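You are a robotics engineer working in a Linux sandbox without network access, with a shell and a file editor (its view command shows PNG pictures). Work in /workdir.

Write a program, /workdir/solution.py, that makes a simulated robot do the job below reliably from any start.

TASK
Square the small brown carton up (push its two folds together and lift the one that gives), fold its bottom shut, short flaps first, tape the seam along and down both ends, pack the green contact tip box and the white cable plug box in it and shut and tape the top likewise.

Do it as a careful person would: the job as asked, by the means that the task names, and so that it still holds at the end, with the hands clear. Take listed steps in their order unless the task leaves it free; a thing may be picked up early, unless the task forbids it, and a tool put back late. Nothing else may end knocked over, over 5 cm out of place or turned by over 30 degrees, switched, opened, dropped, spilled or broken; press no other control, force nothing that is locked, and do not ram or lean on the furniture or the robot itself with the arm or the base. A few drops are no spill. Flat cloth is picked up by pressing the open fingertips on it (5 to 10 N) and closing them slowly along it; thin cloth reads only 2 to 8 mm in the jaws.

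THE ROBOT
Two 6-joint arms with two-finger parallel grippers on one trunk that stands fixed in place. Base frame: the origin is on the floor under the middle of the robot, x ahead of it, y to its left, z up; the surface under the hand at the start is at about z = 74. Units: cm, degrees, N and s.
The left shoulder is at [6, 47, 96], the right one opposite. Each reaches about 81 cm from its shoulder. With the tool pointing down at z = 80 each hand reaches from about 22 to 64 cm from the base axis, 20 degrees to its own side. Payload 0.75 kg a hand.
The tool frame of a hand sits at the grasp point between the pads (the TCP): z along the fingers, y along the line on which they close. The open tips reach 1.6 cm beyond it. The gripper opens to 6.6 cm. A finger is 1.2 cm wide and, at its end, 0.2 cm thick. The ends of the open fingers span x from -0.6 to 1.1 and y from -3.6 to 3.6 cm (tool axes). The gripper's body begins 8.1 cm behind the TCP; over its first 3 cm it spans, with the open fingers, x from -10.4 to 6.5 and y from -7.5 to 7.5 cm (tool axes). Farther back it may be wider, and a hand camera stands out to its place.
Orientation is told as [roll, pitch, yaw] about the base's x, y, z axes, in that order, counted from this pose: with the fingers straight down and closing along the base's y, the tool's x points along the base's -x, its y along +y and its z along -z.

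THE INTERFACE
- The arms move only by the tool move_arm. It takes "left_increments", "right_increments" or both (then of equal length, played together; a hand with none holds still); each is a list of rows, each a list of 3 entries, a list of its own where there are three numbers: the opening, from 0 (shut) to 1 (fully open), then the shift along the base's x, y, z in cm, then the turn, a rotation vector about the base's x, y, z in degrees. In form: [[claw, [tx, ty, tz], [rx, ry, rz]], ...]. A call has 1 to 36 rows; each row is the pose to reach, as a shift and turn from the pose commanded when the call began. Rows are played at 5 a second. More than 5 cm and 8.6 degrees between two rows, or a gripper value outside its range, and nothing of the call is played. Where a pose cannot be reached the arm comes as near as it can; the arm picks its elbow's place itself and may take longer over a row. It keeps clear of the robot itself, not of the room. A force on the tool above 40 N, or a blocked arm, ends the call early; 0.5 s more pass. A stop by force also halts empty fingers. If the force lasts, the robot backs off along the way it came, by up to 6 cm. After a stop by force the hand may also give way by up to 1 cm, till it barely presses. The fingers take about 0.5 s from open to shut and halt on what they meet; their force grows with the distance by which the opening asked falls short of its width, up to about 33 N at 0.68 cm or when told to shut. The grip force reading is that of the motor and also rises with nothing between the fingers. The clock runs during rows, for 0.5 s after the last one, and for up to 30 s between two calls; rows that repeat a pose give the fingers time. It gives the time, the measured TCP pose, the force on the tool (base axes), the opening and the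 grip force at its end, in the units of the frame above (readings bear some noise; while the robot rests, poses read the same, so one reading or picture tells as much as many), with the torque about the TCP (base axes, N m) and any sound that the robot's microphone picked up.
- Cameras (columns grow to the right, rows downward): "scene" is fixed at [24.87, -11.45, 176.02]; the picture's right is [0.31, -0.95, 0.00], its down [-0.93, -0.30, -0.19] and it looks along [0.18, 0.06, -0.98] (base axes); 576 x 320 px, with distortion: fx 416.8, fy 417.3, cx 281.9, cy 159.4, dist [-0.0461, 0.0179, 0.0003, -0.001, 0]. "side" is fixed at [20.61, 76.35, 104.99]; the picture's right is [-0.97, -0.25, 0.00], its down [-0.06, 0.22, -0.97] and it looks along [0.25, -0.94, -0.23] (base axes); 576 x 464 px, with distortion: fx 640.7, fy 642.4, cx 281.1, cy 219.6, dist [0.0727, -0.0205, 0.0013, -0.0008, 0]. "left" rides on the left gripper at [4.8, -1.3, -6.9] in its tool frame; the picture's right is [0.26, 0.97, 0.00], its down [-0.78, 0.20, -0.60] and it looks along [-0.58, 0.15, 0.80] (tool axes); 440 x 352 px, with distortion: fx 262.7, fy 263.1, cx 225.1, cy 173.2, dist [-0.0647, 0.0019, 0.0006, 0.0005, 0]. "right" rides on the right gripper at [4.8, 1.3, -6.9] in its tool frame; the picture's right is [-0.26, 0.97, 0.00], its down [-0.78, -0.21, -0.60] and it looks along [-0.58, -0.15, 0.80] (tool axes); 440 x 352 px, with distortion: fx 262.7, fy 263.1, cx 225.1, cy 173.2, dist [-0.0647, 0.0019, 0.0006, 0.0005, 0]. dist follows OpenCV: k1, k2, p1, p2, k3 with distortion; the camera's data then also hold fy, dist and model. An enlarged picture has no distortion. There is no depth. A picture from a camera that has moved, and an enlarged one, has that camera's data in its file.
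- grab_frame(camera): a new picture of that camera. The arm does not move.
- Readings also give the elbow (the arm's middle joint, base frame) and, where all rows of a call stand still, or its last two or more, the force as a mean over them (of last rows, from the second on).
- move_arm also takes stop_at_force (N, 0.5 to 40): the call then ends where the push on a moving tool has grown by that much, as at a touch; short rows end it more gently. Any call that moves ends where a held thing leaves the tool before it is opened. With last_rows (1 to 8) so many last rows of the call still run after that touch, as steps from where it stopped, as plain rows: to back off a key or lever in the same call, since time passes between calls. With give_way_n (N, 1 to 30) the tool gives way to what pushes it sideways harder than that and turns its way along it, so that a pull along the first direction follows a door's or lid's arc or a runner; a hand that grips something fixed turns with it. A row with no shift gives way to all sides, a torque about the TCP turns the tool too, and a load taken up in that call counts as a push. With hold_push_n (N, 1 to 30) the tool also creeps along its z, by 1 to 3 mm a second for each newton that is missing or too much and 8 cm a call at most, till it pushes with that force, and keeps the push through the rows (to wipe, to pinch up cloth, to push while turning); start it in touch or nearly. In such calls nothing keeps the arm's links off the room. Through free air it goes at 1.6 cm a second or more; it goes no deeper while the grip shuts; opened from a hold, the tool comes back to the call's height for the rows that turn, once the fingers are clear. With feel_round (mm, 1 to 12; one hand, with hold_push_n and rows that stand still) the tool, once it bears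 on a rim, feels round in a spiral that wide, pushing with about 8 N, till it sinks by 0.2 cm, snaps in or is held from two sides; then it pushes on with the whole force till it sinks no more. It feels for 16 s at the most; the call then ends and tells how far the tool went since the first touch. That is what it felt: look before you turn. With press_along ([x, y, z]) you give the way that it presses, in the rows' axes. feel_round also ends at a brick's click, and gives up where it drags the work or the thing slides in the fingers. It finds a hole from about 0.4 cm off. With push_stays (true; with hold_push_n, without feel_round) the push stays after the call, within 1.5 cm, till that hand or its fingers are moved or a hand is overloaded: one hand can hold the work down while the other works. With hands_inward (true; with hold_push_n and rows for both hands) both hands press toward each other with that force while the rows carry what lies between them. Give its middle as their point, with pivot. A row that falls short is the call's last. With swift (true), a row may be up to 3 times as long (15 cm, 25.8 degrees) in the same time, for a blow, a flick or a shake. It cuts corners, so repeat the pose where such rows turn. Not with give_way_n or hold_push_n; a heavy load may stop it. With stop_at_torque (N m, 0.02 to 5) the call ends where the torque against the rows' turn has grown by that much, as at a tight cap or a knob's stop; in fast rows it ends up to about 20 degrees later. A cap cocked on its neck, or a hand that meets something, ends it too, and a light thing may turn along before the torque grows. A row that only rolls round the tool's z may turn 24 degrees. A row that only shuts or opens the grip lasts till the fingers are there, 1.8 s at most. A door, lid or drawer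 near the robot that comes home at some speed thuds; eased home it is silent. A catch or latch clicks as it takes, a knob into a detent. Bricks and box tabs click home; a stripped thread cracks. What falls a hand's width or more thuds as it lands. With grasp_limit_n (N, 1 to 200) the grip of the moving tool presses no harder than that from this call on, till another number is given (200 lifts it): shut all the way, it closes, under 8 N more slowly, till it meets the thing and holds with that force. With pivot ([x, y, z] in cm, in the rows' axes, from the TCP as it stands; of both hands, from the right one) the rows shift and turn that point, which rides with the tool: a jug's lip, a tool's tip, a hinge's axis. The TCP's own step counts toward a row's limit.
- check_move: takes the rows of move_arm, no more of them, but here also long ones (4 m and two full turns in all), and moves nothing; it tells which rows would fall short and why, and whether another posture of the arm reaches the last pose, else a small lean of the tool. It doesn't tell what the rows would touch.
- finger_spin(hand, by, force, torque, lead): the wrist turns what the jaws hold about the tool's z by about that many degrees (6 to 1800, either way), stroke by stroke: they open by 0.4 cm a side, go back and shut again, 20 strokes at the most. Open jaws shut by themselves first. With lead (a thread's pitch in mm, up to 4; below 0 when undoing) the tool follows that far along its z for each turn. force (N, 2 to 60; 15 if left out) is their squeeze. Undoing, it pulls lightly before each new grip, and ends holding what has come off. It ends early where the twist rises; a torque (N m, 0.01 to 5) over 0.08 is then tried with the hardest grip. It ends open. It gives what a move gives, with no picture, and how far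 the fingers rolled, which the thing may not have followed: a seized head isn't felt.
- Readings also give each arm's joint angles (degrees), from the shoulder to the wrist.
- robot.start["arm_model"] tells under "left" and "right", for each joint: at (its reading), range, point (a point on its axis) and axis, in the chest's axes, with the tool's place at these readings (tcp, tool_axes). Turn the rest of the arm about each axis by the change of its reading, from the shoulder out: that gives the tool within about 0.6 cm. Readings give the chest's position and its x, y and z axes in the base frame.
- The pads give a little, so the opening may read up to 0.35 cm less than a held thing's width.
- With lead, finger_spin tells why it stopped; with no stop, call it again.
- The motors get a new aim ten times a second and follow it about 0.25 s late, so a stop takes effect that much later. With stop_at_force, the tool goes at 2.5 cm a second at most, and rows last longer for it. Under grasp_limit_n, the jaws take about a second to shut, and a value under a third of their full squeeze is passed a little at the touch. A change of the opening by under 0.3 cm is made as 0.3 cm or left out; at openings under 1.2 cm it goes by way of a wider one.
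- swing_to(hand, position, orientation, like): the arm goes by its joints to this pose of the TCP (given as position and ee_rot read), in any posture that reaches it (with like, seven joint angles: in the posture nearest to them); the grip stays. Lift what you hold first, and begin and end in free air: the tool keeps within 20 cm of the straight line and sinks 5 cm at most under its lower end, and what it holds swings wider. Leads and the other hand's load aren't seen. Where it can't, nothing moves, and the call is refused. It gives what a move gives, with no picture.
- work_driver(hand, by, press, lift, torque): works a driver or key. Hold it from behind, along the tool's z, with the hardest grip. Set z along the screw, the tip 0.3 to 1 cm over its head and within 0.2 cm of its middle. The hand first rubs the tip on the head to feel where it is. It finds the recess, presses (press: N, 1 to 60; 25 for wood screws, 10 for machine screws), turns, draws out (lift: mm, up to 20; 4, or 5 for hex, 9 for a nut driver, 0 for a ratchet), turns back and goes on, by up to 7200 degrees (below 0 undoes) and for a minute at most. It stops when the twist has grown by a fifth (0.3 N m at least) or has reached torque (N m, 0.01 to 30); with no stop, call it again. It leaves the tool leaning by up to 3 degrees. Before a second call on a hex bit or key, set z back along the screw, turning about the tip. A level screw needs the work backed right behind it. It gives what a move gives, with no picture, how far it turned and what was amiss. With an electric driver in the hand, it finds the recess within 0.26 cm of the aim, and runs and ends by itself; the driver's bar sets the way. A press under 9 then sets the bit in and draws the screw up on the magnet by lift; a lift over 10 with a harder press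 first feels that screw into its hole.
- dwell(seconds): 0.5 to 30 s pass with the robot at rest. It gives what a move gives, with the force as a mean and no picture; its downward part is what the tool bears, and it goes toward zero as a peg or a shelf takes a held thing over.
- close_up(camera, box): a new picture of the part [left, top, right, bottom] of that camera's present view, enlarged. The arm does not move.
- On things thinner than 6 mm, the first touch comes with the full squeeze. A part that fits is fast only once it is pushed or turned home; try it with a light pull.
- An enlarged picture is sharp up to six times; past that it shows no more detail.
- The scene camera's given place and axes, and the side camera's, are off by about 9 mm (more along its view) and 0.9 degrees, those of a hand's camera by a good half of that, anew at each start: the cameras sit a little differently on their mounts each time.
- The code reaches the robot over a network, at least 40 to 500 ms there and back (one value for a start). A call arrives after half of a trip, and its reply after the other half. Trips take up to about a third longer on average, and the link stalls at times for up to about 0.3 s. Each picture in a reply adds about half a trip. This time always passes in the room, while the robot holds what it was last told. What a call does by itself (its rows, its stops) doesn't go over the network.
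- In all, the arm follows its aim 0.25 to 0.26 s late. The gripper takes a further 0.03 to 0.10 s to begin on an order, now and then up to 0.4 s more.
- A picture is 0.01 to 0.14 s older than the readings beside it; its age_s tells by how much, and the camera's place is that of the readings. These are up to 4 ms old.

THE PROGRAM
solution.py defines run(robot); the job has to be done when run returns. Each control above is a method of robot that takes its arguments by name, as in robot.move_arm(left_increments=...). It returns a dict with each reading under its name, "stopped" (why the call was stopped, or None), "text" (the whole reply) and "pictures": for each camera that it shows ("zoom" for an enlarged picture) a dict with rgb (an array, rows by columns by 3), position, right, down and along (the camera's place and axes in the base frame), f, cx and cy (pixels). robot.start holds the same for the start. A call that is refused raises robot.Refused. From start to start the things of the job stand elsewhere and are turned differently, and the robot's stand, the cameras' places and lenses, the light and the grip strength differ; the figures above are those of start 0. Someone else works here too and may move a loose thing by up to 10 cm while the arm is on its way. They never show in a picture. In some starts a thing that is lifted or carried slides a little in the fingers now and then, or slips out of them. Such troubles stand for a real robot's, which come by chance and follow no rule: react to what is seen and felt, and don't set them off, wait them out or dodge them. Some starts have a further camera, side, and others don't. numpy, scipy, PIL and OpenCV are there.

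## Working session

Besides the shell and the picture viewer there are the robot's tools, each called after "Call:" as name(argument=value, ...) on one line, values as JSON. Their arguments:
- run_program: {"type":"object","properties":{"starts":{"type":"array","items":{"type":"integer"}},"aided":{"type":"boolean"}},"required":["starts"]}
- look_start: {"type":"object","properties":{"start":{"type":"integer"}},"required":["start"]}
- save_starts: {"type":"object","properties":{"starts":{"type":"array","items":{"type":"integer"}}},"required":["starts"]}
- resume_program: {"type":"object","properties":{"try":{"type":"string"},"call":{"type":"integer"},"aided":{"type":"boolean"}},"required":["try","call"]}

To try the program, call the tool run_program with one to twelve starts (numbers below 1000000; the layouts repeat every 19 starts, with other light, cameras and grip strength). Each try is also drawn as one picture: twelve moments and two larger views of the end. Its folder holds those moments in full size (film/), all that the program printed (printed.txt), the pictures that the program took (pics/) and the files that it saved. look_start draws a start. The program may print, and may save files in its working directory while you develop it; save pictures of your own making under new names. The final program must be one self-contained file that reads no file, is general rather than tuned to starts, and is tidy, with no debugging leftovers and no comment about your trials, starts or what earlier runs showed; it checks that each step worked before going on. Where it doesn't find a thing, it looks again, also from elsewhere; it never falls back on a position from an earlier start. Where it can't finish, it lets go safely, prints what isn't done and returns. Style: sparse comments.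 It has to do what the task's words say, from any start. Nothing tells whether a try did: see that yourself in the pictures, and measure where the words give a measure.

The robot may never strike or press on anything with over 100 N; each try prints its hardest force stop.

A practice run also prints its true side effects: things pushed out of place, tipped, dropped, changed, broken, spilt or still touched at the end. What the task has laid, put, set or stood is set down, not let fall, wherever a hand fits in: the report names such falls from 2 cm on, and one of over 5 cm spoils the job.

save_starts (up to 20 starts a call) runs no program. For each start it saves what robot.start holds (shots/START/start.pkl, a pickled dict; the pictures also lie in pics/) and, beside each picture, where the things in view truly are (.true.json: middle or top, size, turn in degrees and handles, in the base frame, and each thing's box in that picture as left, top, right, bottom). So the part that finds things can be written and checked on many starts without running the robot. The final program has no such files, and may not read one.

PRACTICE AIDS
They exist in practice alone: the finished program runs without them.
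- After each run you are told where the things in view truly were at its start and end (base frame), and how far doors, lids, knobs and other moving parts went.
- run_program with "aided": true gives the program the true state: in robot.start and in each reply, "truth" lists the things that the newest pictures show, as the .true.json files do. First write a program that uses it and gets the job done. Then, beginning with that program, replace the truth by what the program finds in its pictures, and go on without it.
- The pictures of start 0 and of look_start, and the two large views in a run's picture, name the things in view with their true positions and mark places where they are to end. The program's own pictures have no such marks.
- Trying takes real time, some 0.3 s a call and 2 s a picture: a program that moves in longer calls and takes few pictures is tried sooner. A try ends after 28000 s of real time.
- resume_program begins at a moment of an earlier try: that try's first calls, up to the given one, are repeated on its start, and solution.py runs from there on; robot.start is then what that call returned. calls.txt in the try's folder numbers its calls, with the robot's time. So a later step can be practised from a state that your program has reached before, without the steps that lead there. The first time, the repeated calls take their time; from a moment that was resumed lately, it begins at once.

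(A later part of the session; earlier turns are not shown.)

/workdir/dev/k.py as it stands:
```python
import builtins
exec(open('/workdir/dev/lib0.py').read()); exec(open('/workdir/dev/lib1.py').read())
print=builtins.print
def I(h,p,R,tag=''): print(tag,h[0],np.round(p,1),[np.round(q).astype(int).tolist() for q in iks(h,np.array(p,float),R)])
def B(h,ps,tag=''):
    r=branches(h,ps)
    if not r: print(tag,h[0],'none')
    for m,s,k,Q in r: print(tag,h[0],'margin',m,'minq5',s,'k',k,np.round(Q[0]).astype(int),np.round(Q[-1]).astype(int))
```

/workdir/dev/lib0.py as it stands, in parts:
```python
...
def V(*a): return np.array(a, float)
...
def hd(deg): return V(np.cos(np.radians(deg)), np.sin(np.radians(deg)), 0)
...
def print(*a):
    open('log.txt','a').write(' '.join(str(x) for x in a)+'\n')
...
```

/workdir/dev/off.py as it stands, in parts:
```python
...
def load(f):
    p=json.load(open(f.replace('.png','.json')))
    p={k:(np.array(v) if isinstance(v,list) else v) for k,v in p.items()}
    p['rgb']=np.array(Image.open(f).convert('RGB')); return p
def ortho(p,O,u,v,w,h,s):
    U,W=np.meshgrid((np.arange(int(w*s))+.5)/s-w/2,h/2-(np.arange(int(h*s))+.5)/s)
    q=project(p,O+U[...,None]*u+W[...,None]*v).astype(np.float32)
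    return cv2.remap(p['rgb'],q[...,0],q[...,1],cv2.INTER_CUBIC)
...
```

```bash
cd /workdir; ls runs | tr '\n' ' '; for r in 027 029 030 034 037; do echo "== $r"; sed -n '/^def run/,$p' runs/${r}_*/solution.py; done; tail -30 runs/037*/log.txt | cut -c1-220
```

```text
002_start0 003_start7 004_start0 005_start0 006_start17 007_start17 008_start17 009_start17 010_start14 011_start0 012_start0 013_start0 014_start0 015_start0 016_start0 017_start0 018_start0 019_start0 020_start0 021_start0 022_start0 023_start0 024_start0 025_start0 026_start0 027_start0 028_start0 029_start0 030_start0 031_start0 032_start0 033_start0 033_start5 034_start0 035_start0 036_start0 037_start0 == 027
def run(robot):
    b=Bot(robot)
    c=V(39.6,-5.2,92.65); y=-95
    def A(c,y,side,phi,g,back=0,dz=0,lean=75):
        a=hd(y); u=hd(y+90); M=rot(a,phi*side); R=aim(y,lean)
        return (c+side*8.55*u+M@(-9.3*a+Z*6-R[:,2]*back)+Z*dz,M@R,g)
    b.go(right=(b.pos('right')+V(-3,-8,2),))
    b.go(left=[A(c,y,1,55,0,dz=-.5),A(c,y,1,78,0)],w=4); b.show('twist','left'); b.grab('scene'); tell(b)
    b.go(left=A(c,y,1,40,0),w=4); b.go(left=A(c,y,1,40,0.3),n=2); b.go(left=[A(c,y,1,40,0.3,7),(V(38,22,104),aim(-60,50),1)]); b.grab('scene'); tell(b)
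    c,y=cstate(b); c[2]=87.6
    def Q(c,yaw,g,up=0): 
        R=aim(yaw,0); return (c+hd(yaw-90)*8.7+Z*(12.2+up),R,g)
    c1=V(42,-9,90.5); y1=-50
    W=[Q(c,y,0.6,6),Q(c,y,0.6)]; W2=[Q(c+Z*3,y,0)]+[Q(c+Z*3+(c1-c-Z*3)*t,y+(y1-y)*t,0) for t in np.linspace(.1,1,10)]
    sw(b,'right',W+W2)
    b.go(right=W); b.go(right=(None,None,0),n=3); b.go(right=W2)
    b.go(right=Q(V(42,-9,87.6),y1,0),v=0.8); b.go(right=(None,None,0.6),n=3)
    b.go(right=[(b.cmd['right'][0]+V(0,0,6),),(V(34,-32,106),)])
    b.grab('scene'); tell(b); c,y=cstate(b); print(c,y)
    b.mark('yawed')
    ps=[A(c,y,-1,0,.7,7),A(c,y,-1,0,.7)]+[A(c,y,-1,t,0) for t in (20,40,60,78,60,40)]
    sw(b,'left',ps); b.go(left=ps[:2]); b.go(left=(None,None,0),n=3)
    b.go(left=ps[2:6],w=4); b.show('twist','left'); b.grab('scene'); tell(b)
    b.go(left=ps[6:],w=4); b.go(left=(None,None,0.3),n=2); b.go(left=A(c,y,-1,40,.3,7)); b.go(left=(b.cmd['left'][0]+V(0,5,6),))
    b.grab('scene'); tell(b); c,y=cstate(b); print(c,y)
    b.mark('creased')
    f=hd(y); l=hd(y+90)
    def Rh(t,up=0,r=6.5):
        R=aim(y+90,45); t=np.radians(t); return (c+5*f-l*(8.5-r*np.sin(t))+Z*(r*np.cos(t)+up+0.3)-1.6*R[:,2],R,0)
    def Lh(t,up=0,r=6.2,s=-3):
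        R=aim(y,45); t=np.radians(t); T1=c+s*f+l*(8.5-r*np.sin(t))+Z*(r*np.cos(t)+up+0.3)
        return (T1-3.45*l-1.6*R[:,2],R,1)
    tr=[(0,6),(0,0),(30,0),(50,0),(70,0),(85,0),(90,-1),(90,-1),(90,-1)]
    tl=[(10,8),(10,2),(25,0),(30,0),(40,0),(55,0),(70,0,5.8),(85,0,5.3),(90,-2.5,5.1)]
    sw(b,'left',[Lh(*t) for t in tl]); sw(b,'right',[Rh(*t) for t in tr])
    for i in (0,3,6):
        b.go(left=[Lh(*t) for t in tl[i:i+3]],right=[Rh(*t) for t in tr[i:i+3]],v=1); b.show('fold'); b.grab('scene'); tell(b); b.grab('side')
    b.go(right=[Rh(90,3),Rh(0,5)]); b.show('off'); b.grab('scene'); tell(b); b.grab('side')
    b.mark('shut')
== 029
def run(robot):
    b=Bot(robot); b.showq=True
    Hc=V(37.1,-57.5,76.9); u=hd(8); R=aim(8,25,180); P=Hc+u*4.8-Z*0.9
    c=V(43.2,-5.9,92.9); s=hd(131)
    b.go(right=(b.pos('right')+V(0,-8,4),))
    swing(b,'right',P+Z*14,R,0)
    b.go(right=[(P+Z*14,R,0.8),(P,R,0.8)],v=1.5); b.grab('scene'); gt(b)
    b.go(right=(P,R,0),n=4)
    b.go(right=(P+Z*30,R,0),v=1.5)
    def G(a,z,ph=3,w=0): return gun(c+s*a+Z*z+np.cross(Z,s)*w,s,ph)
    B=branches('right',[G(-20,2)]+gunpath(c,131)); print([(x[:3],np.round(x[3][0])) for x in B])
    swing(b,'right',*G(-22,2)[:2],B[0][2]); b.show('over','right')
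    b.go(right=[G(-18,-4.5)]); b.show('pre','right'); b.grab('scene'); gt(b,'',c,s); b.grab('left'); b.grab('side')
    b.mark('pre')
    for x in [(-13.5,-4.5),(-12.5,-4.5),(-12.5,-2),(-12.5,0.5),(-11.5,1.2),(-8,0.8),(-4,0.8)]:
        b.go(right=G(*x),v=0.5); b.show(x,'right'); b.zoom_at('scene',c-s*8,36); gt(b,'',c,s); tell(b)
    b.grab('left'); b.grab('side')
    b.mark('mid')
== 030
def run(robot):
    b=Bot(robot)
    c=V(43.2,-5.9,92.9); s=hd(131); w=np.cross(Z,s); y=-49; l=-w; F=np.column_stack([s,w,Z])
    d=V(0,0.5,2.0)
    def G(a,z,ph=3): return gun(c+F@(V(a,0,z)+d),s,ph)
    def look(tag,pic=True):
        b.show(tag,'right'); b.zoom_at('scene',c,50); P=gt(b,'',c,s); tell(b); return P
    b.go(right=G(-13.5,-4.5),v=0.5); b.go(right=G(-12,-4.5),v=0.5); look('wall')
    d[2]=4
    b.go(right=G(-12,-1),v=0.5); look('up')
    b.go(right=G(-12,1.5),v=0.5); look('up2')
    b.go(right=G(-10,1.5),v=0.5); look('edge')
    d[2]=1.5
    b.go(right=G(-6,1.2,-5),v=0.5); look('top'); b.grab('left')
    b.mark('top')
    def L2(up,g=0): 
        R=aim(y-35,35); return (c+l*6.5+Z*up-1.6*R[:,2],R,g)
    b.go(left=(b.pos('left')+V(0,0,4),),v=1); b.grab('side'); tell(b,'free')
    b.go(left=[L2(4),L2(-2.5)],v=1); b.show('anchor','left'); b.grab('side'); tell(b)
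    b.mark('anchor')
    for a,ph in ((-2,-25),(4,-45),(10,-50)):
        b.go(right=G(a,1.2,ph),v=0.7,w=3); look(a)
    b.grab('side')
    b.mark('end')
== 034
def run(robot):
    b=Bot(robot)
    c=V(43.6,-6.1,92.9); s=hd(130); w=np.cross(Z,s); y=-49; l=-w; F=np.column_stack([s,w,Z])
    d=V(0,0.5,0); dr=V(0,0,0)
    def G(a,z,ph):
        p,R,g=gun(V(0,0,0),s,ph); M=Rot.from_rotvec(np.radians(F@dr)).as_matrix()
        return (c+F@(V(a,0,z)+d)+M@p,M@R,0)
    def step(a,z,ph,tag=''):
        q0=joints(b.r,'right'); b.go(right=G(a,z,ph),v=0.5,w=2); b.zoom_at('scene',c,40); return gshow(b,(a,z,ph),c,s,q0)
    for a,z,ph in ((-4,2.2,-15),(-2,2.2,-20),(0,2.6,-20),(2,3.0,-20),(4,3.4,-20),(6,2.6,-20),(8,2.2,-20),(9,2.5,-35),(10,2.5,-50),(11,2,-55),(13,2,-55)):
        P,M=step(a,z,ph); dr[0]-=0.6*np.degrees(M[2,2]); dr[2]-=0.6*np.degrees(-M[0,2]); d[1]-=0.6*P[1]
    print(d,dr)
    b.mark('edge')
== 037
def run(robot):
    b=Bot(robot)
    c=V(43.6,-6.1,92.9); s=hd(130); w=np.cross(Z,s); y=-49; l=-w; F=np.column_stack([s,w,Z])
    b.grab('scene'); P,M=gpose(b); Rh=b.ori('right'); rel=(Rh.T@(P-b.pos('right')),Rh.T@M)
    def G(a,z,ph):
        Gm=rot(w,-ph)@np.column_stack([-Z,-s,w]); R=Gm@rel[1].T
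        return (c+F@V(a,0,z)-R@rel[0],R,0)
    def step(a,z,ph,fs=0,fz=0):
        q0=joints(b.r,'right'); t=G(a,z,ph); mv(b,right=t,v=0.5,w=2,load=GUNW,push=s*fs+Z*fz,at=ROLLER); b.zoom_at('side',c+s*12-Z*2,30)
        return gshow(b,f"{(a,z,ph,fs,fz)} e{F.T@(b.pos('right')-t[0])}",c,s,q0)
    for x in ((12,1.4,-56,0,-4),(14.2,0.5,-56),(14.2,-1.5,-56),(13.5,-1.5,-56,-4.5),(13.5,-3.5,-56,-4.5),(13.5,-5.5,-56,-4.5)): step(*x)
    b.mark('down')
    for x in ((13.6,-5,-48),(13.8,-5,-40),(14.5,-5,-32),(15,-5,-24),(16,-5,-16),(17,-5,-8),(19,-5,0),(22,-5,0)): step(*x)
(12, 1.4, -56, 0, -4) e[ 0.07  0.02 -0.61] roller [11.44  0.1   1.55] pitch 59 tilt 1.1 yaw 0.9 N [ 0.26 -0.77  8.32] w 2.2
(14.2, 0.5, -56, 0, 0) e[ 0.09  0.01 -0.14] roller [14.33 -0.02  0.3 ] pitch 56 tilt 0.2 yaw 0.4 N [ 0.52 -0.95  1.5 ] w 2.17
(14.2, -1.5, -56, 0, 0) e[ 0.03 -0.03  0.25] roller [14.11 -0.2  -1.13] pitch 56 tilt -0.7 yaw 0.0 N [-2.78  3.   -0.79] w 2.17
  >> ['heard: rip']
(13.5, -1.5, -56, -4.5, 0) e[-2.   -1.47 -1.58] roller [13.43 -0.16 -4.73] pitch 48 tilt 0.6 yaw -5.8 N [ 7.11 -0.72 -1.48] w 2.35
  >> ['heard: snap']
(13.5, -3.5, -56, -4.5, 0) e[-2.56 -1.6  -0.65] roller [13.51  0.24 -6.05] pitch 46 tilt 0.7 yaw -8.6 N [ 2.89 -1.34 -1.02] w 2.44
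(13.5, -5.5, -56, -4.5, 0) e[-2.54 -1.56 -0.39] roller [13.44  0.46 -7.73] pitch 46 tilt 0.8 yaw -9.9 N [-0.53  1.56  0.76] w 2.44
MARK down 221 {"left": [[48.0097, -0.7229, 91.7106], [[-0.085625, 0.994522, 0.059955], [0.814665, 0.104528, -0.570434], [-0.573576, 0.0, -0.819152]], 0], "right": [[29.3634, 14.5218, 101.338], [[0.177838, -0.304761, 0.93
(13.6, -5, -48, 0, 0) e[ 0.23  0.04 -1.66] roller [16.47  1.82 -7.9 ] pitch 38 tilt 2.9 yaw -7.1 N [ 1.83 -1.6  -1.77] w 2.44
(13.8, -5, -40, 0, 0) e[ 0.05 -0.17 -1.55] roller [16.2   0.95 -7.25] pitch 31 tilt 2.6 yaw -3.2 N [ 2.36 -1.27 -1.32] w 2.41
(14.5, -5, -32, 0, 0) e[ 0.12 -0.09 -1.51] roller [16.57  0.48 -6.72] pitch 25 tilt 1.5 yaw -1.3 N [ 2.29 -1.69 -1.49] w 2.35
(15, -5, -24, 0, 0) e[-0.03 -0.18 -1.34] roller [16.34 -0.34 -6.11] pitch 18 tilt -0.5 yaw 0.4 N [ 2.07 -2.41 -0.48] w 2.32
(16, -5, -16, 0, 0) e[ 0.12 -0.17 -1.19] roller [17.   -0.36 -5.64] pitch 12 tilt -0.8 yaw 1.3 N [ 3.23 -2.03 -1.35] w 2.29
(17, -5, -8, 0, 0) e[ 0.25 -0.09 -0.86] roller [18.13 -0.39 -5.  ] pitch 3 tilt -1.1 yaw 1.4 N [ 1.85 -1.07 -0.24] w 2.29
(19, -5, 0, 0, 0) e[ 0.23 -0.03 -0.61] roller [19.49 -0.31 -4.53] pitch -3 tilt -1.1 yaw 1.2 N [ 1.32 -1.05 -0.07] w 2.23
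(22, -5, 0, 0, 0) e[ 0.04  0.09 -0.02] roller [21.68 -1.09 -4.13] pitch -1 tilt -3.8 yaw 1.4 N [-0.78  1.5   0.08] w 2.2
```

```bash
cd /workdir; for r in 004 011 013 017 020 022; do echo "== $r"; sed -n '/^def run/,$p' runs/${r}_*/solution.py; done; cat dev/off.py
```

```text
== 004
def run(robot):
    b=Bot(robot)
    C=V(46.1,-7.1,74); a=hd(-89.5)
    FL=C-12*a; FR=C+29*a
    RL=aim(-90,20); RR=aim(90,20)
    b.go(left=(FL-2.5*a+Z*12,RL,1),right=(FR+2.5*a+Z*12,RR,1)); b.show()
    b.grab('side')
    b.go(left=(FL-2.5*a+Z*3,),right=(FR+2.5*a+Z*3,)); b.show()
    for z in (2,1.5,1,0.5,0):
        b.go(left=(FL-2.5*a+Z*z,),right=(FR+2.5*a+Z*z,)); b.show(z)
    b.go(left=(FL-2.5*a+Z*1.3,),right=(FR+2.5*a+Z*1.3,)); b.show()
    b.zoom_at('side',FL,20)
    for d in (1.5,1,0.5,0,-0.5):
        b.go(left=(FL-d*a+Z*1.3,),right=(FR+d*a+Z*1.3,)); b.show(d)
    b.mark('pressed')
    b.grab('side'); tell(b)
    H=C+12*a
    for ths in ([4,8,12,16,20],[25,30,35,40,45],[55,65,75,85,90]):
        b.go(right=[(H+a*(17*np.cos(np.radians(t))-0.5)+Z*(1.0+17*np.sin(np.radians(t))*(1-t/250)),) for t in ths],v=1); b.show(ths[-1])
        b.grab('side'); tell(b)
== 011
def run(robot):
    b=Bot(robot); b.n=22
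    b.cmd['left'][2]=1; b.cmd['right'][2]=1
    a=hd(-88)
    b.go(right=(b.pos('right')+a*4,),left=(b.pos('left')-Z*0.3,),v=1); b.show()
    b.grab('side'); tell(b)
    b.call('dwell',seconds=5)
    b.grab('side'); tell(b)
    C=V(47.4,-6.6,74); FL=C-12*a; H=C+12*a
    b.go(left=(FL+X*2-1.5*a+Z*3.5,aim(-90,35),0.3),v=1)
    b.go(left=(FL+X*2-1.5*a+Z*2.5,aim(-90,55),0.3),v=1); b.show()
    b.go(right=(H+a*18+Z*7,aim(90,30),1))
    b.go(right=(H+a*14+Z*6,aim(90,55),1))
    b.grab('side'); tell(b)
    def wall(t,r=12): 
        t=np.radians(t)
        return H+a*(r*np.cos(t)+1.5)+Z*(r*np.sin(t))
    for t in (45,60,75,90,100):
        b.go(right=(wall(t),aim(90,65)),v=1); b.show(t)
        b.grab('side'); tell(b)
    b.mark('90')
    b.go(right=[(wall(70,13)+a*5,)],v=1); b.show()
    b.grab('side'); tell(b)
    b.call('dwell',seconds=10)
    b.grab('side'); tell(b)
== 013
def run(robot):
    b=Bot(robot)
    a=hd(-86); C=V(47.4,-6.7,74); FL=C-12*a; H=C+12*a; FR=C+29*a
    op=3.6
    def cup(p,lean):
        R=aim(94,lean,90); low=R[:,1]*np.sign(-R[2,1])
        return (p-low*op/2-R[:,2]*0.8,R,op/6.61)
    b.go(left=(FL+X*0.5-1.5*a+Z*0.5,aim(-90,48),0.3),right=cup(FR+a*2+Z*8,35))
    b.go(right=cup(FR+a*1.5+Z*0.2,35))
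    b.go(right=cup(FR-a*1.0+Z*0.6,35),v=1); b.show()
    b.grab('side'); tell(b)
    def fold(t,d=1.5): 
        t=np.radians(t); F=H+17*(a*np.cos(t)+Z*np.sin(t))
        return F+unit(FL-F)*d+Z*1.0
    b.go(right=[cup(fold(t),35) for t in (5,10,15,20,25,35,45)],v=1); b.show()
    b.grab('side'); tell(b)
    for t in (60,75,90):
        b.go(right=cup(fold(t,0.5)-Z*1.5,40),v=1); b.show(t)
        b.grab('side'); tell(b)
    b.mark('90')
    b.go(right=cup(fold(100,0.5)-Z*1.5,40),v=1); b.show(100)
    b.grab('side'); tell(b)
    b.go(right=[cup(fold(t,-1),40) for t in (80,60,50)],v=1); b.show(t)
    b.go(right=cup(fold(50,-5),40))
    b.grab('side'); tell(b)
== 017
def run(robot):
    b=Bot(robot)
    a=hd(-87); u=hd(3); C=V(47.4,-6.5,74); FL=C-12*a; H=C+12*a
    b.go(left=[(V(33,20,92),),(V(33,35,100),)])
    p0=b.cmd['right'][0]
    def arc(t): t=np.radians(t); return 17*(a*np.cos(t)+Z*np.sin(t))
    for t in (110,125,140,150):
        b.go(right=(p0+arc(t)-arc(93)+Z*1.0,),v=0.8); b.show(t,'right')
        b.grab('side'); tell(b)
    b.mark('over')
    for t in (130,110,90):
        b.go(right=(p0+arc(t)-arc(93)+Z*4.0+a*1,),v=0.8); b.show(t,'right')
        b.grab('side'); tell(b)
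    b.go(right=(b.pos('right')+V(0,-8,4),),v=0.5); b.grab('side'); tell(b,'rel2')
== 020
def run(robot):
    b=Bot(robot)
    c0=V(47.7,-5,82.85); M0=rot(Z,2); c1=V(41,-4,92)
    b.go(right=(b.pos('right')+V(-4,-6,8),))
    p,R,g=flapgrip(c0,M0,back=6)
    W=[flapgrip(c0,M0)]+[flapgrip(c0+(c1-c0)*V(t/90,t/90,min(1,t/30)),rot(Z,2-t*2/90)@rot(Y,t)) for t in range(10,91,10)]
    k=branches('right',[(p+V(0,-10,10),R),(p,R)]+W)[0][2]
    swing(b,'right',p+V(0,-10,10),R,k)
    b.go(right=[(p,R,1),flapgrip(c0,M0,g=1)],v=1.5)
    b.go(right=flapgrip(c0,M0,g=0),n=3)
    b.go(right=W[1:])
    b.go(right=flapgrip(V(41,-4,87.3),rot(Y,90)),v=0.8); b.show('down','right')
    b.go(right=(None,None,0.6),n=3)
    b.go(right=[(b.cmd['right'][0]+V(0,-3,6),),(V(42,-28,105),)])
    b.grab('scene'); tell(b); T=b.T
    for n in T:
        if 'W' in n or n[-1]=='B': print(n,T[n]['centre'],T[n].get('pivot'),T[n].get('axis'))
    b.mark('up')
    s={'left':-1,'right':1}
    c=V(*T['inside']['top']); a=hd(T['c']['yaw']); c[2]=92.6
    def tip(h,d,z,lean):
        R=aim(T['c']['yaw']+(180 if h=='right' else 0),lean); return (c+s[h]*a*(11.9-d)+Z*z-1.6*R[:,2],R,0)
    path=[(-6,12,40),(-3,5.5,40),(3.5,4.2,40),(4.7,0.5,40),(4.2,-2.5,35),(3.2,-4.5,33)]
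    for h in HANDS:
        ps=[tip(h,*x) for x in path]; r=branches(h,ps); print([x[:3] for x in r]); swing(b,h,*ps[0][:2],r[0][2])
    for x in path[1:]:
        b.go(left=tip('left',*x),right=tip('right',*x),v=1.0); b.show(x); b.grab('scene'); tell(b)
    b.grab('side')
    b.go(left=tip('left',-3,6,40),right=tip('right',-3,6,40),v=1.5); b.grab('scene'); tell(b); b.grab('side')
    b.mark('short')
== 022
def run(robot):
    b=Bot(robot)
    b.go(left=(b.pos('left')+V(0,5,5),),right=(b.pos('right')+V(0,-2,10),))
    b.grab('scene'); tell(b); c,y=cstate(b); a=hd(y); u=hd(y+90); print(c,y)
    Hn=c+8.55*u
    def A(phi,g,back=0,dz=0):
        M=rot(a,phi); R=aim(y,75)
        return (Hn+M@(-9.3*a+Z*6-R[:,2]*back)+Z*dz,M@R,g)
    print(A(30,0)[0]-A(0,0)[0])
    def Bp(s,z):
        R=rot(u,10)@aim(y+90+180,0); return (c-3.5*u+s*a+Z*z-1.6*R[:,2],R,0)
    print(Bp(0,0)[1][:,2])
    ps=[A(0,1,7),A(0,1),A(20,0),A(45,0)]; r=branches('left',ps); print([x[:3] for x in r]); swing(b,'left',*ps[0][:2],r[0][2])
    ps=[Bp(0,12),Bp(-5.5,4),Bp(-5.5,-1),Bp(5.5,-1)]; r=branches('right',ps); print([x[:3] for x in r]); swing(b,'right',*ps[0][:2],r[0][2])
    b.go(left=[A(0,0.7,7),A(0,0.7)]); b.go(left=A(0,0),n=3); b.show('pinch','left'); b.grab('side'); tell(b)
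    b.go(left=A(25,0,dz=-1),w=4); b.show('twist','left'); b.grab('side'); tell(b)
    b.mark('twist')
    b.go(right=[Bp(-5.5,5),Bp(-5.5,-1.7)],v=1.5); b.show('X'); b.grab('side'); tell(b)
    b.go(right=[Bp(-5.5,5),Bp(5.5,5)],v=1.5); b.grab('side'); tell(b)
    b.go(right=[Bp(5.5,-1.7)],v=1.5); b.show('Y'); b.grab('side'); tell(b)
    b.go(left=A(40,0,dz=-1),w=4); b.show('twist','left'); b.grab('side'); tell(b)
    b.go(right=[Bp(5.5,12)],v=1.5); b.grab('scene'); tell(b)
    b.mark('ratchet')
import sys; sys.path.insert(0,'/workdir/dev')
from lib0 import *
from builtins import print
from PIL import Image
def load(f):
    p=json.load(open(f.replace('.png','.json')))
    p={k:(np.array(v) if isinstance(v,list) else v) for k,v in p.items()}
    p['rgb']=np.array(Image.open(f).convert('RGB')); return p
def ortho(p,O,u,v,w,h,s):
    U,W=np.meshgrid((np.arange(int(w*s))+.5)/s-w/2,h/2-(np.arange(int(h*s))+.5)/s)
    q=project(p,O+U[...,None]*u+W[...,None]*v).astype(np.float32)
    return cv2.remap(p['rgb'],q[...,0],q[...,1],cv2.INTER_CUBIC)
def grid(im,w,h,s,step=1):
    im=im.copy()
    for x in range(-int(w/2),int(w/2)+1,step):
        for y in range(-int(h/2),int(h/2)+1,step):
            cv2.circle(im,(int((x+w/2)*s),int((h/2-y)*s)),2 if x%5==0 and y%5==0 else 1,(255,255,255) if x%5==0 or y%5==0 else (0,0,0),-1)
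        if x%5==0: cv2.putText(im,str(x),(int((x+w/2)*s),12),0,0.4,(255,255,0))
    for y in range(-int(h/2),int(h/2)+1):
        if y%5==0: cv2.putText(im,str(y),(0,int((h/2-y)*s)),0,0.4,(255,255,0))
    return im
def ray(p,uv):
    uv=np.asarray(uv,float); x=(uv[...,0]-p['cx'])/p['f']; y=(uv[...,1]-p['cy'])/p.get('fy',p['f'])
    if p.get('dist') is not None:
        k=p['dist']; x0,y0=x,y
        for _ in range(8):
            r2=x*x+y*y; a=1+k[0]*r2+k[1]*r2*r2
            x,y=(x0-2*k[2]*x*y-k[3]*(r2+2*x*x))/a,(y0-k[2]*(r2+2*y*y)-2*k[3]*x*y)/a
    return x[...,None]*p['right']+y[...,None]*p['down']+p['along']
def onz(p,uv,z):
    d=ray(p,uv); return p['position']+d*((z-p['position'][2])/d[...,2])[...,None]
```

```bash
cd /workdir; cat dev/mont.py; python3 dev/mont.py m1.png 4 0.75 $(for i in 0 1 2 3 4 5 6 7 8 9 10 11 12 13 14 15 16 17 18; do echo shots/$i/pics/000_scene.png; done); python3 dev/mont.py m2.png 2 1.2 shots/0/pics/000_scene.png shots/0/pics/000_side.png shots/0/pics/000_left.png shots/0/pics/000_right.png; python3 -c "
import json; t=json.load(open('shots/0/pics/000_scene.true.json'))
for x in (t if isinstance(t,list) else t['things']): print(x)"
```

```text
import sys
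from PIL import Image, ImageDraw
def mont(files,out,cols=3,scale=1.0):
    ims=[Image.open(f).convert('RGB') for f in files]
    ims=[i.resize((int(i.width*scale),int(i.height*scale)),Image.LANCZOS) for i in ims]
    w=max(i.width for i in ims);h=max(i.height for i in ims)
    rows=(len(ims)+cols-1)//cols
    W=Image.new('RGB',(w*cols,h*rows))
    d=ImageDraw.Draw(W)
    for k,i in enumerate(ims):
        W.paste(i,((k%cols)*w,(k//cols)*h))
        d.text(((k%cols)*w+3,(k//cols)*h+3),files[k].split('/')[-1],fill=(255,255,0))
    W.save(out)
if __name__=='__main__':
    mont(sys.argv[4:],sys.argv[1],int(sys.argv[2]),float(sys.argv[3]))
{'name': 'small brown carton', 'centre': [46.1, -7.1, 74.2], 'size': [24.0, 10.1, 0.4], 'yaw': -90.0, 'tilt': 0, 'foot_top_z': [74.0, 74.3]}
{'name': 'green contact tip box', 'centre': [40.8, 17.8, 75.7], 'size': [10.0, 5.0, 3.5], 'yaw': 77.0, 'tilt': 0, 'foot_top_z': [74.0, 77.5], 'box': [176, 123, 217, 161]}
{'name': 'small brown carton inside', 'top': [41.7, -7.1, 82.8], 'size': [22.8, 15.8], 'yaw': -90.0}
{'name': 'white cable plug box', 'centre': [56.5, 21.0, 76.2], 'size': [12.5, 5.5, 4.5], 'yaw': -20.0, 'tilt': 0, 'foot_top_z': [74.0, 78.5], 'box': [177, 52, 227, 107]}
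{'name': 'small brown carton left bottom flap', 'centre': [37.1, -3.7, 74.9], 'handles': [[33.7, -6.4, 75.0]], 'moves': 'turns', 'axis': [0.01, -1.0, 0.03], 'pivot': [41.4, -3.6, 74.9], 'now': 0.0, 'shut_open': [90.0, 0.0], 'box': [234, 156, 306, 202]}
{'name': 'small brown carton left wall', 'centre': [46.1, -3.6, 74.9], 'moves': 'turns', 'axis': [-1.0, -0.01, 0.0], 'pivot': [46.2, -12.1, 75.0], 'now': 2.0, 'shut_open': [90.0, 0.0], 'box': [244, 121, 321, 174]}
{'name': 'small brown carton front bottom flap', 'centre': [36.8, -7.2, 74.2], 'handles': [[33.3, -3.3, 74.2]], 'moves': 'turns', 'axis': [-0.01, 1.0, 0.0], 'pivot': [41.1, -7.2, 74.2], 'now': 0.0, 'shut_open': [90.0, 0.0], 'box': [234, 185, 306, 199]}
{'name': 'small brown carton back bottom flap', 'centre': [36.9, -24.2, 75.2], 'handles': [[33.4, -28.1, 75.2]], 'moves': 'turns', 'axis': [0.01, -1.0, 0.0], 'pivot': [41.2, -24.1, 75.2], 'now': 0.0, 'shut_open': [90.0, 0.0], 'box': [321, 185, 403, 241]}
{'name': 'small brown carton left top flap', 'centre': [55.1, -3.5, 74.9], 'handles': [[58.6, -3.5, 74.9]], 'moves': 'turns', 'axis': [-0.01, 1.0, -0.03], 'pivot': [50.8, -3.6, 74.9], 'now': 0.0, 'shut_open': [90.0, 0.0], 'box': [257, 90, 329, 139]}
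{'name': 'folded orange t-shirt', 'centre': [51.0, 46.6, 76.9], 'size': [28.6, 37.2, 2.0], 'yaw': -89.0, 'tilt': 0, 'foot_top_z': [76.0, 77.9], 'box': [31, 3, 170, 149]}
{'name': 'folded orange t-shirt', 'centre': [51.6, 45.8, 74.9], 'size': [28.6, 37.2, 2.0], 'yaw': -91.0, 'tilt': 0, 'foot_top_z': [73.6, 76.2], 'box': [80, 25, 175, 154]}
{'name': 'small brown carton back wall', 'centre': [46.3, -24.1, 75.2], 'moves': 'turns', 'axis': [-1.0, -0.01, 0.0], 'pivot': [46.3, -36.1, 75.0], 'now': 178.0, 'shut_open': [90.0, 0.0], 'box': [318, 138, 415, 207]}
{'name': 'small brown carton front top flap', 'centre': [55.5, -7.1, 74.2], 'handles': [[59.0, -7.0, 74.2]], 'moves': 'turns', 'axis': [0.01, -1.0, 0.0], 'pivot': [51.2, -7.1, 74.2], 'now': 0.0, 'shut_open': [90.0, 0.0], 'box': [268, 90, 332, 139]}
```

View /workdir/m1.png

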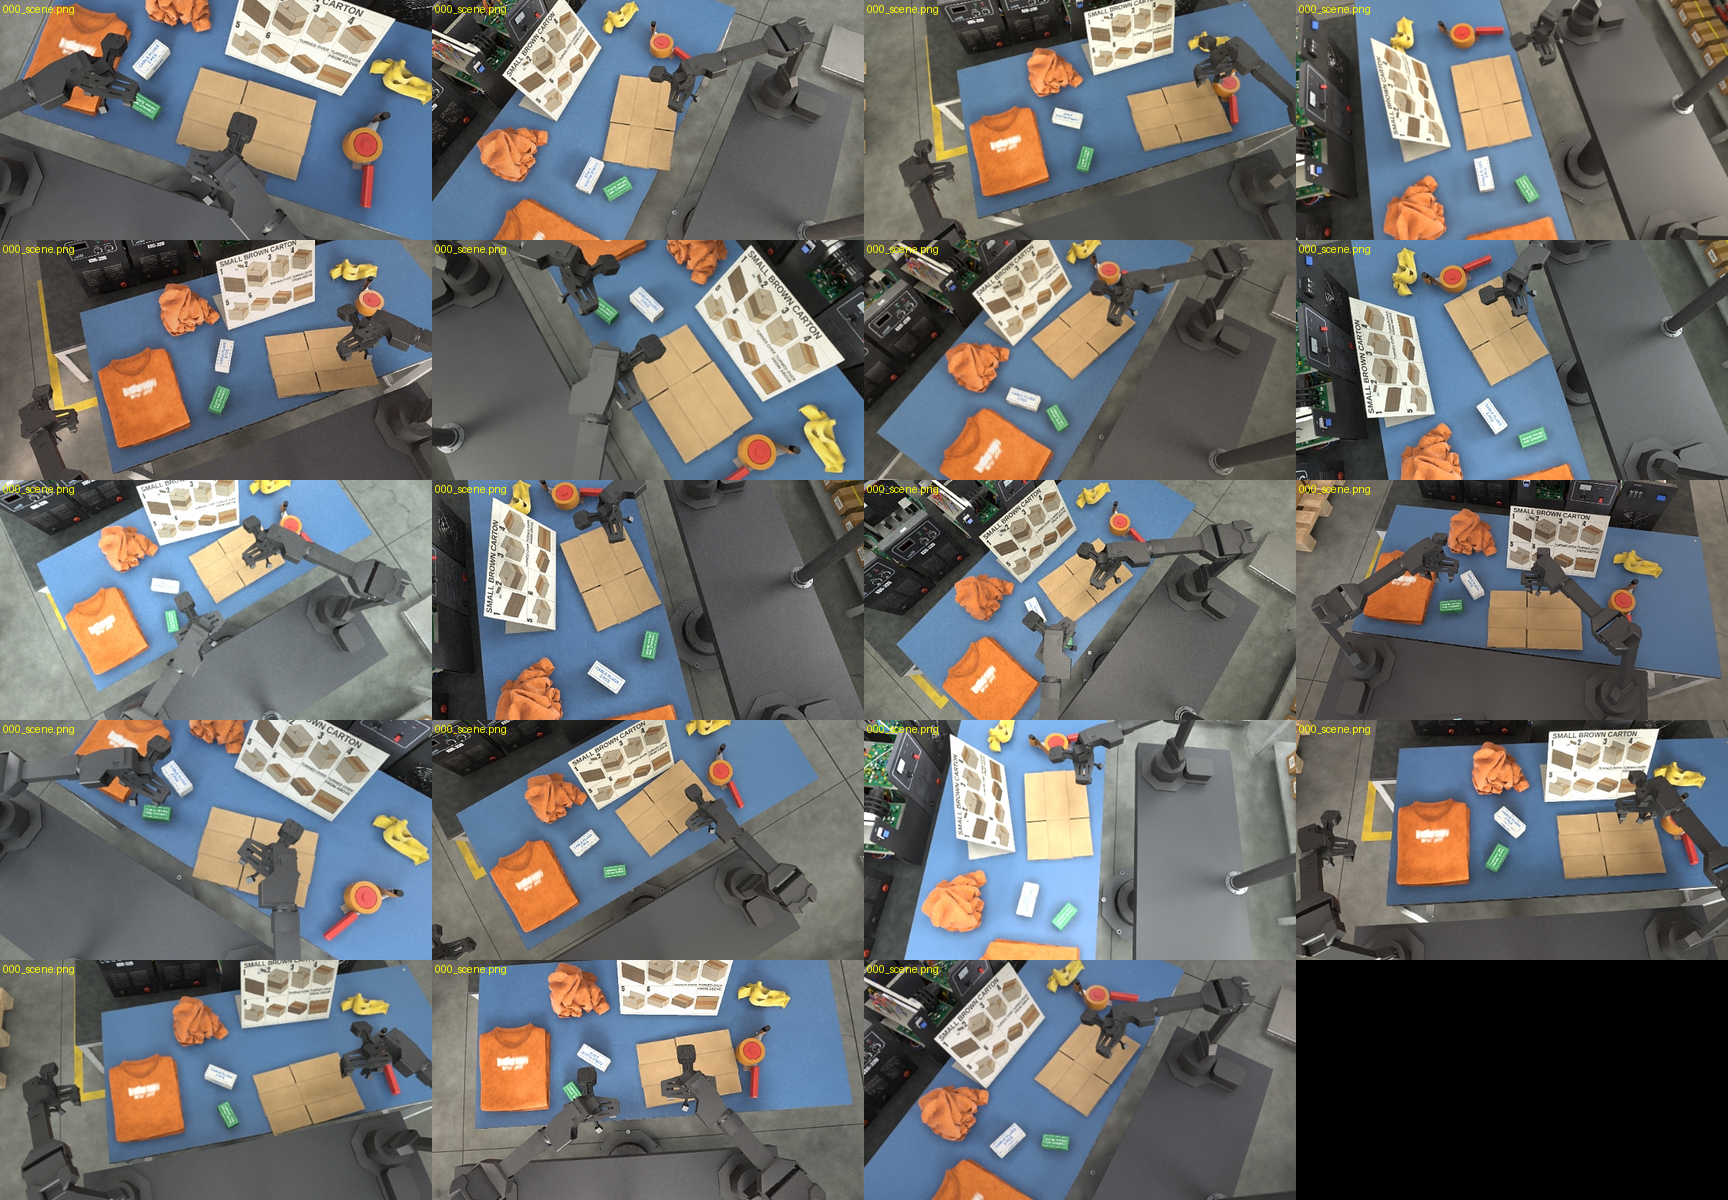

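View /workdir/m2.png

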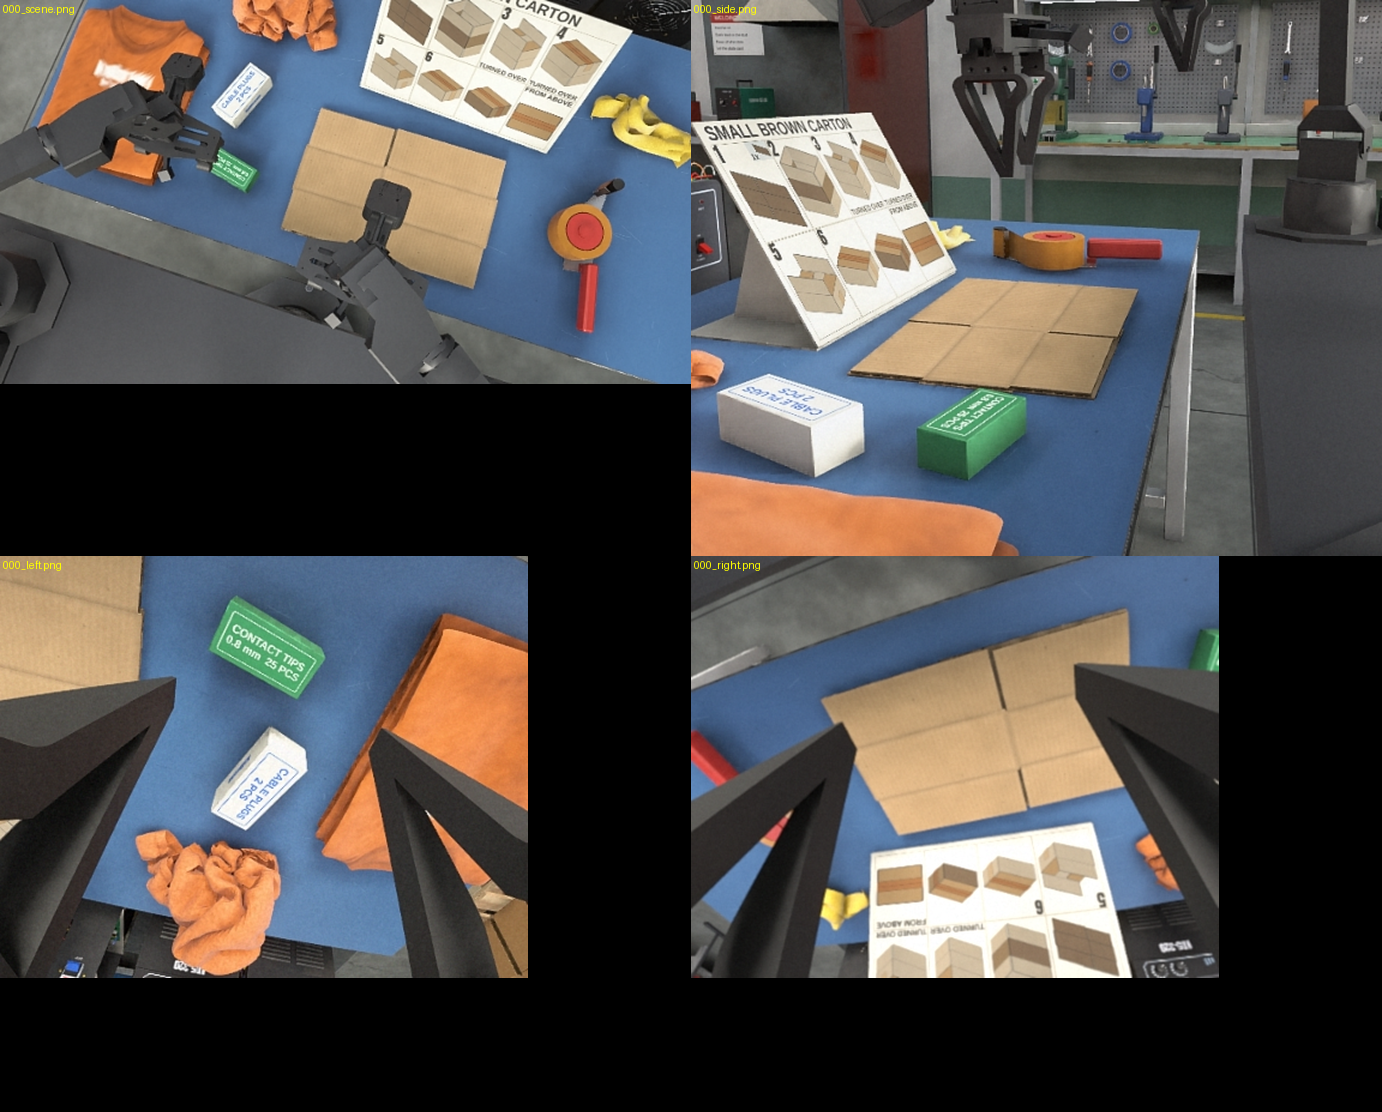

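```bash
cd /workdir; cat > dev/lay.py <<'E'
import json,glob,pickle,numpy as np,cv2
exec(open('/workdir/dev/k.py').read())
ims=[]
for i in range(19):
    T={}
    for f in glob.glob(f'shots/{i}/pics/000_*.true.json'):
        t=json.load(open(f)); t=t if isinstance(t,list) else t['things']
        for x in t: T[x['name']+(str(round(x['centre'][1]/10)) if 'shirt' in x['name'] else '')]=x
    c=json.load(open(f'shots/{i}/pics/000_scene.json'))
    g=lambda k:[x for n,x in T.items() if k in n]
    f=lambda x:f"({x['centre'][0]:.0f},{x['centre'][1]:.0f},{x['yaw']:.0f})"
    print(i,'C',f(T['small brown carton']),'g',f(g('green')[0]),'w',f(g('white')[0]),'gun',f(g('gun')[0]) if g('gun') else '', 'cam',np.round(c['position']).astype(int),'f',round(c['f']),'side' if glob.glob(f'shots/{i}/pics/000_side.png') else '')
    if i==0: print([ (n,x.get('size')) for n,x in T.items() if 'carton' not in n or 'leaf' in n])
    im=np.full((300,480,3),255,np.uint8)
    px=lambda p:(int(240-p[1]*3),int(300-p[0]*3))
    for n,x in T.items():
        if 'size' in x and 'centre' in x:
            C=V(*x['centre']); s=x['size']; a=hd(x['yaw']); u=hd(x['yaw']+90)
            if n=='small brown carton': C=C+8.5*a; s=[41,27]
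            P=np.array([px(C+a*s[0]/2*k+u*s[1]/2*l) for k,l in ((1,1),(1,-1),(-1,-1),(-1,1))])
            cv2.polylines(im,[P],True,(0,120,0) if 'green' in n else (0,0,0),1)
    for x in (30,40,50,60): cv2.line(im,px((x,-3)),px((x,3)),(0,0,255))
    for y in range(-60,61,10): cv2.circle(im,px((20,y)),2,(0,0,255),-1)
    cv2.putText(im,str(i),(5,20),0,.7,(255,0,0),2); ims.append(im[20:260])
ims.append(ims[0]*0)
cv2.imwrite('m1.png',np.vstack([np.hstack(ims[k:k+4]) for k in range(0,20,4)]))
E
python3 dev/lay.py
```

```text
0 C (46,-7,-90) g (41,18,77) w (56,21,-20) gun  cam [ 25 -11 176] f 417 side
[('green contact tip box', [10.0, 5.0, 3.5]), ('white cable plug box', [12.5, 5.5, 4.5]), ('folded orange t-shirt5', [28.6, 37.2, 2.0])]Traceback (most recent call last):
  File "/workdir/dev/lay.py", line 12, in <module>
    print(i,'C',f(T['small brown carton']),'g',f(g('green')[0]),'w',f(g('white')[0]),'gun',f(g('gun')[0]) if g('gun') else '', 'cam',np.round(c['position']).astype(int),'f',round(c['f']),'side' if glob.glob(f'shots/{i}/pics/000_side.png') else '')
                  ~^^^^^^^^^^^^^^^^^^^^^^
KeyError: 'small brown carton'
```

View /workdir/m1.png

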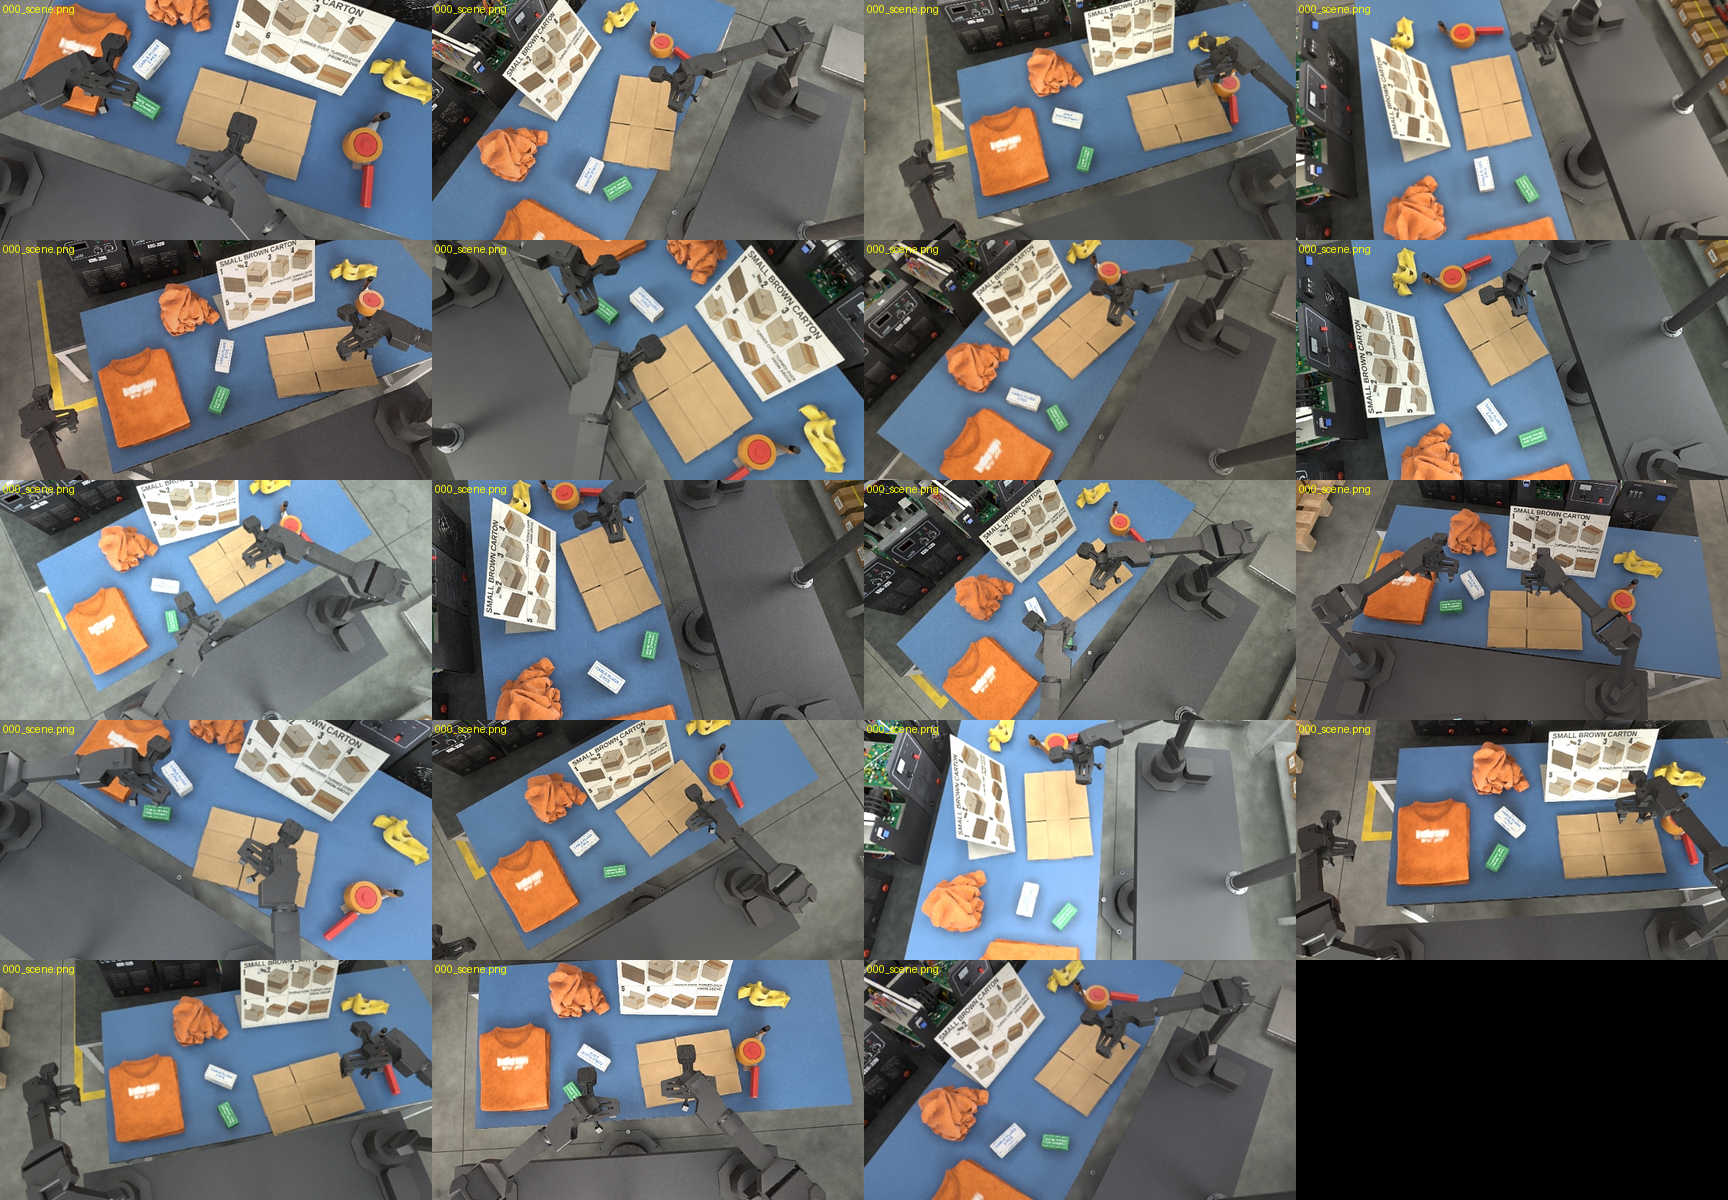

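```bash
cd /workdir; cat > dev/lay.py <<'E'
import glob
exec(open('/workdir/dev/off.py').read())
ims=[]
for i in range(19):
    p=load(f'shots/{i}/pics/000_scene.png')
    im=ortho(p,V(50,-15,74),-Y,X,130,70,3.4).copy()
    px=lambda x,y:(int((65-(y+15))*3.4),int((35-(x-50))*3.4))
    for x in range(20,81,10):
        for y in range(-70,51,10): cv2.circle(im,px(x,y),3 if (x,y)==(40,0) else 1,(255,255,255) if (x,y)!=(40,0) else (255,0,0),-1)
    cv2.putText(im,str(i),(5,20),0,.7,(255,255,0),2); ims.append(im)
    print(i,np.round(p['position']).astype(int),round(p['f']),'side' if glob.glob(f'shots/{i}/pics/000_side.png') else '',end=' | ')
ims.append(ims[0]*0)
cv2.imwrite('m1.png',np.vstack([np.hstack(ims[k:k+4]) for k in range(0,20,4)])[...,::-1])
E
python3 dev/lay.py
```

```text
0 [ 25 -11 176] 417 side | 1 [ 28  33 194] 417 side | 2 [  7  22 191] 376 side | 3 [ 60  34 196] 417 side | 4 [  3  24 191] 417 side | 5 [ 30 -32 175] 385 side | 6 [ 17  36 194] 396 side | 7 [ 52  27 194] 417 side | 8 [ 28   4 180] 286 side | 9 [ 49  29 194] 417 side | 10 [ 27   9 171] 277 side | 11 [-15 -11 204] 417 side | 12 [ 20 -25 174] 369 side | 13 [ 34 -15 200] 366 side | 14 [ 42  25 195] 399 side | 15 [  2  12 192] 417 side | 16 [  2  16 190] 382 side | 17 [ 34 -11 180] 341 side | 18 [ 22  25 194] 417 side | 
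```

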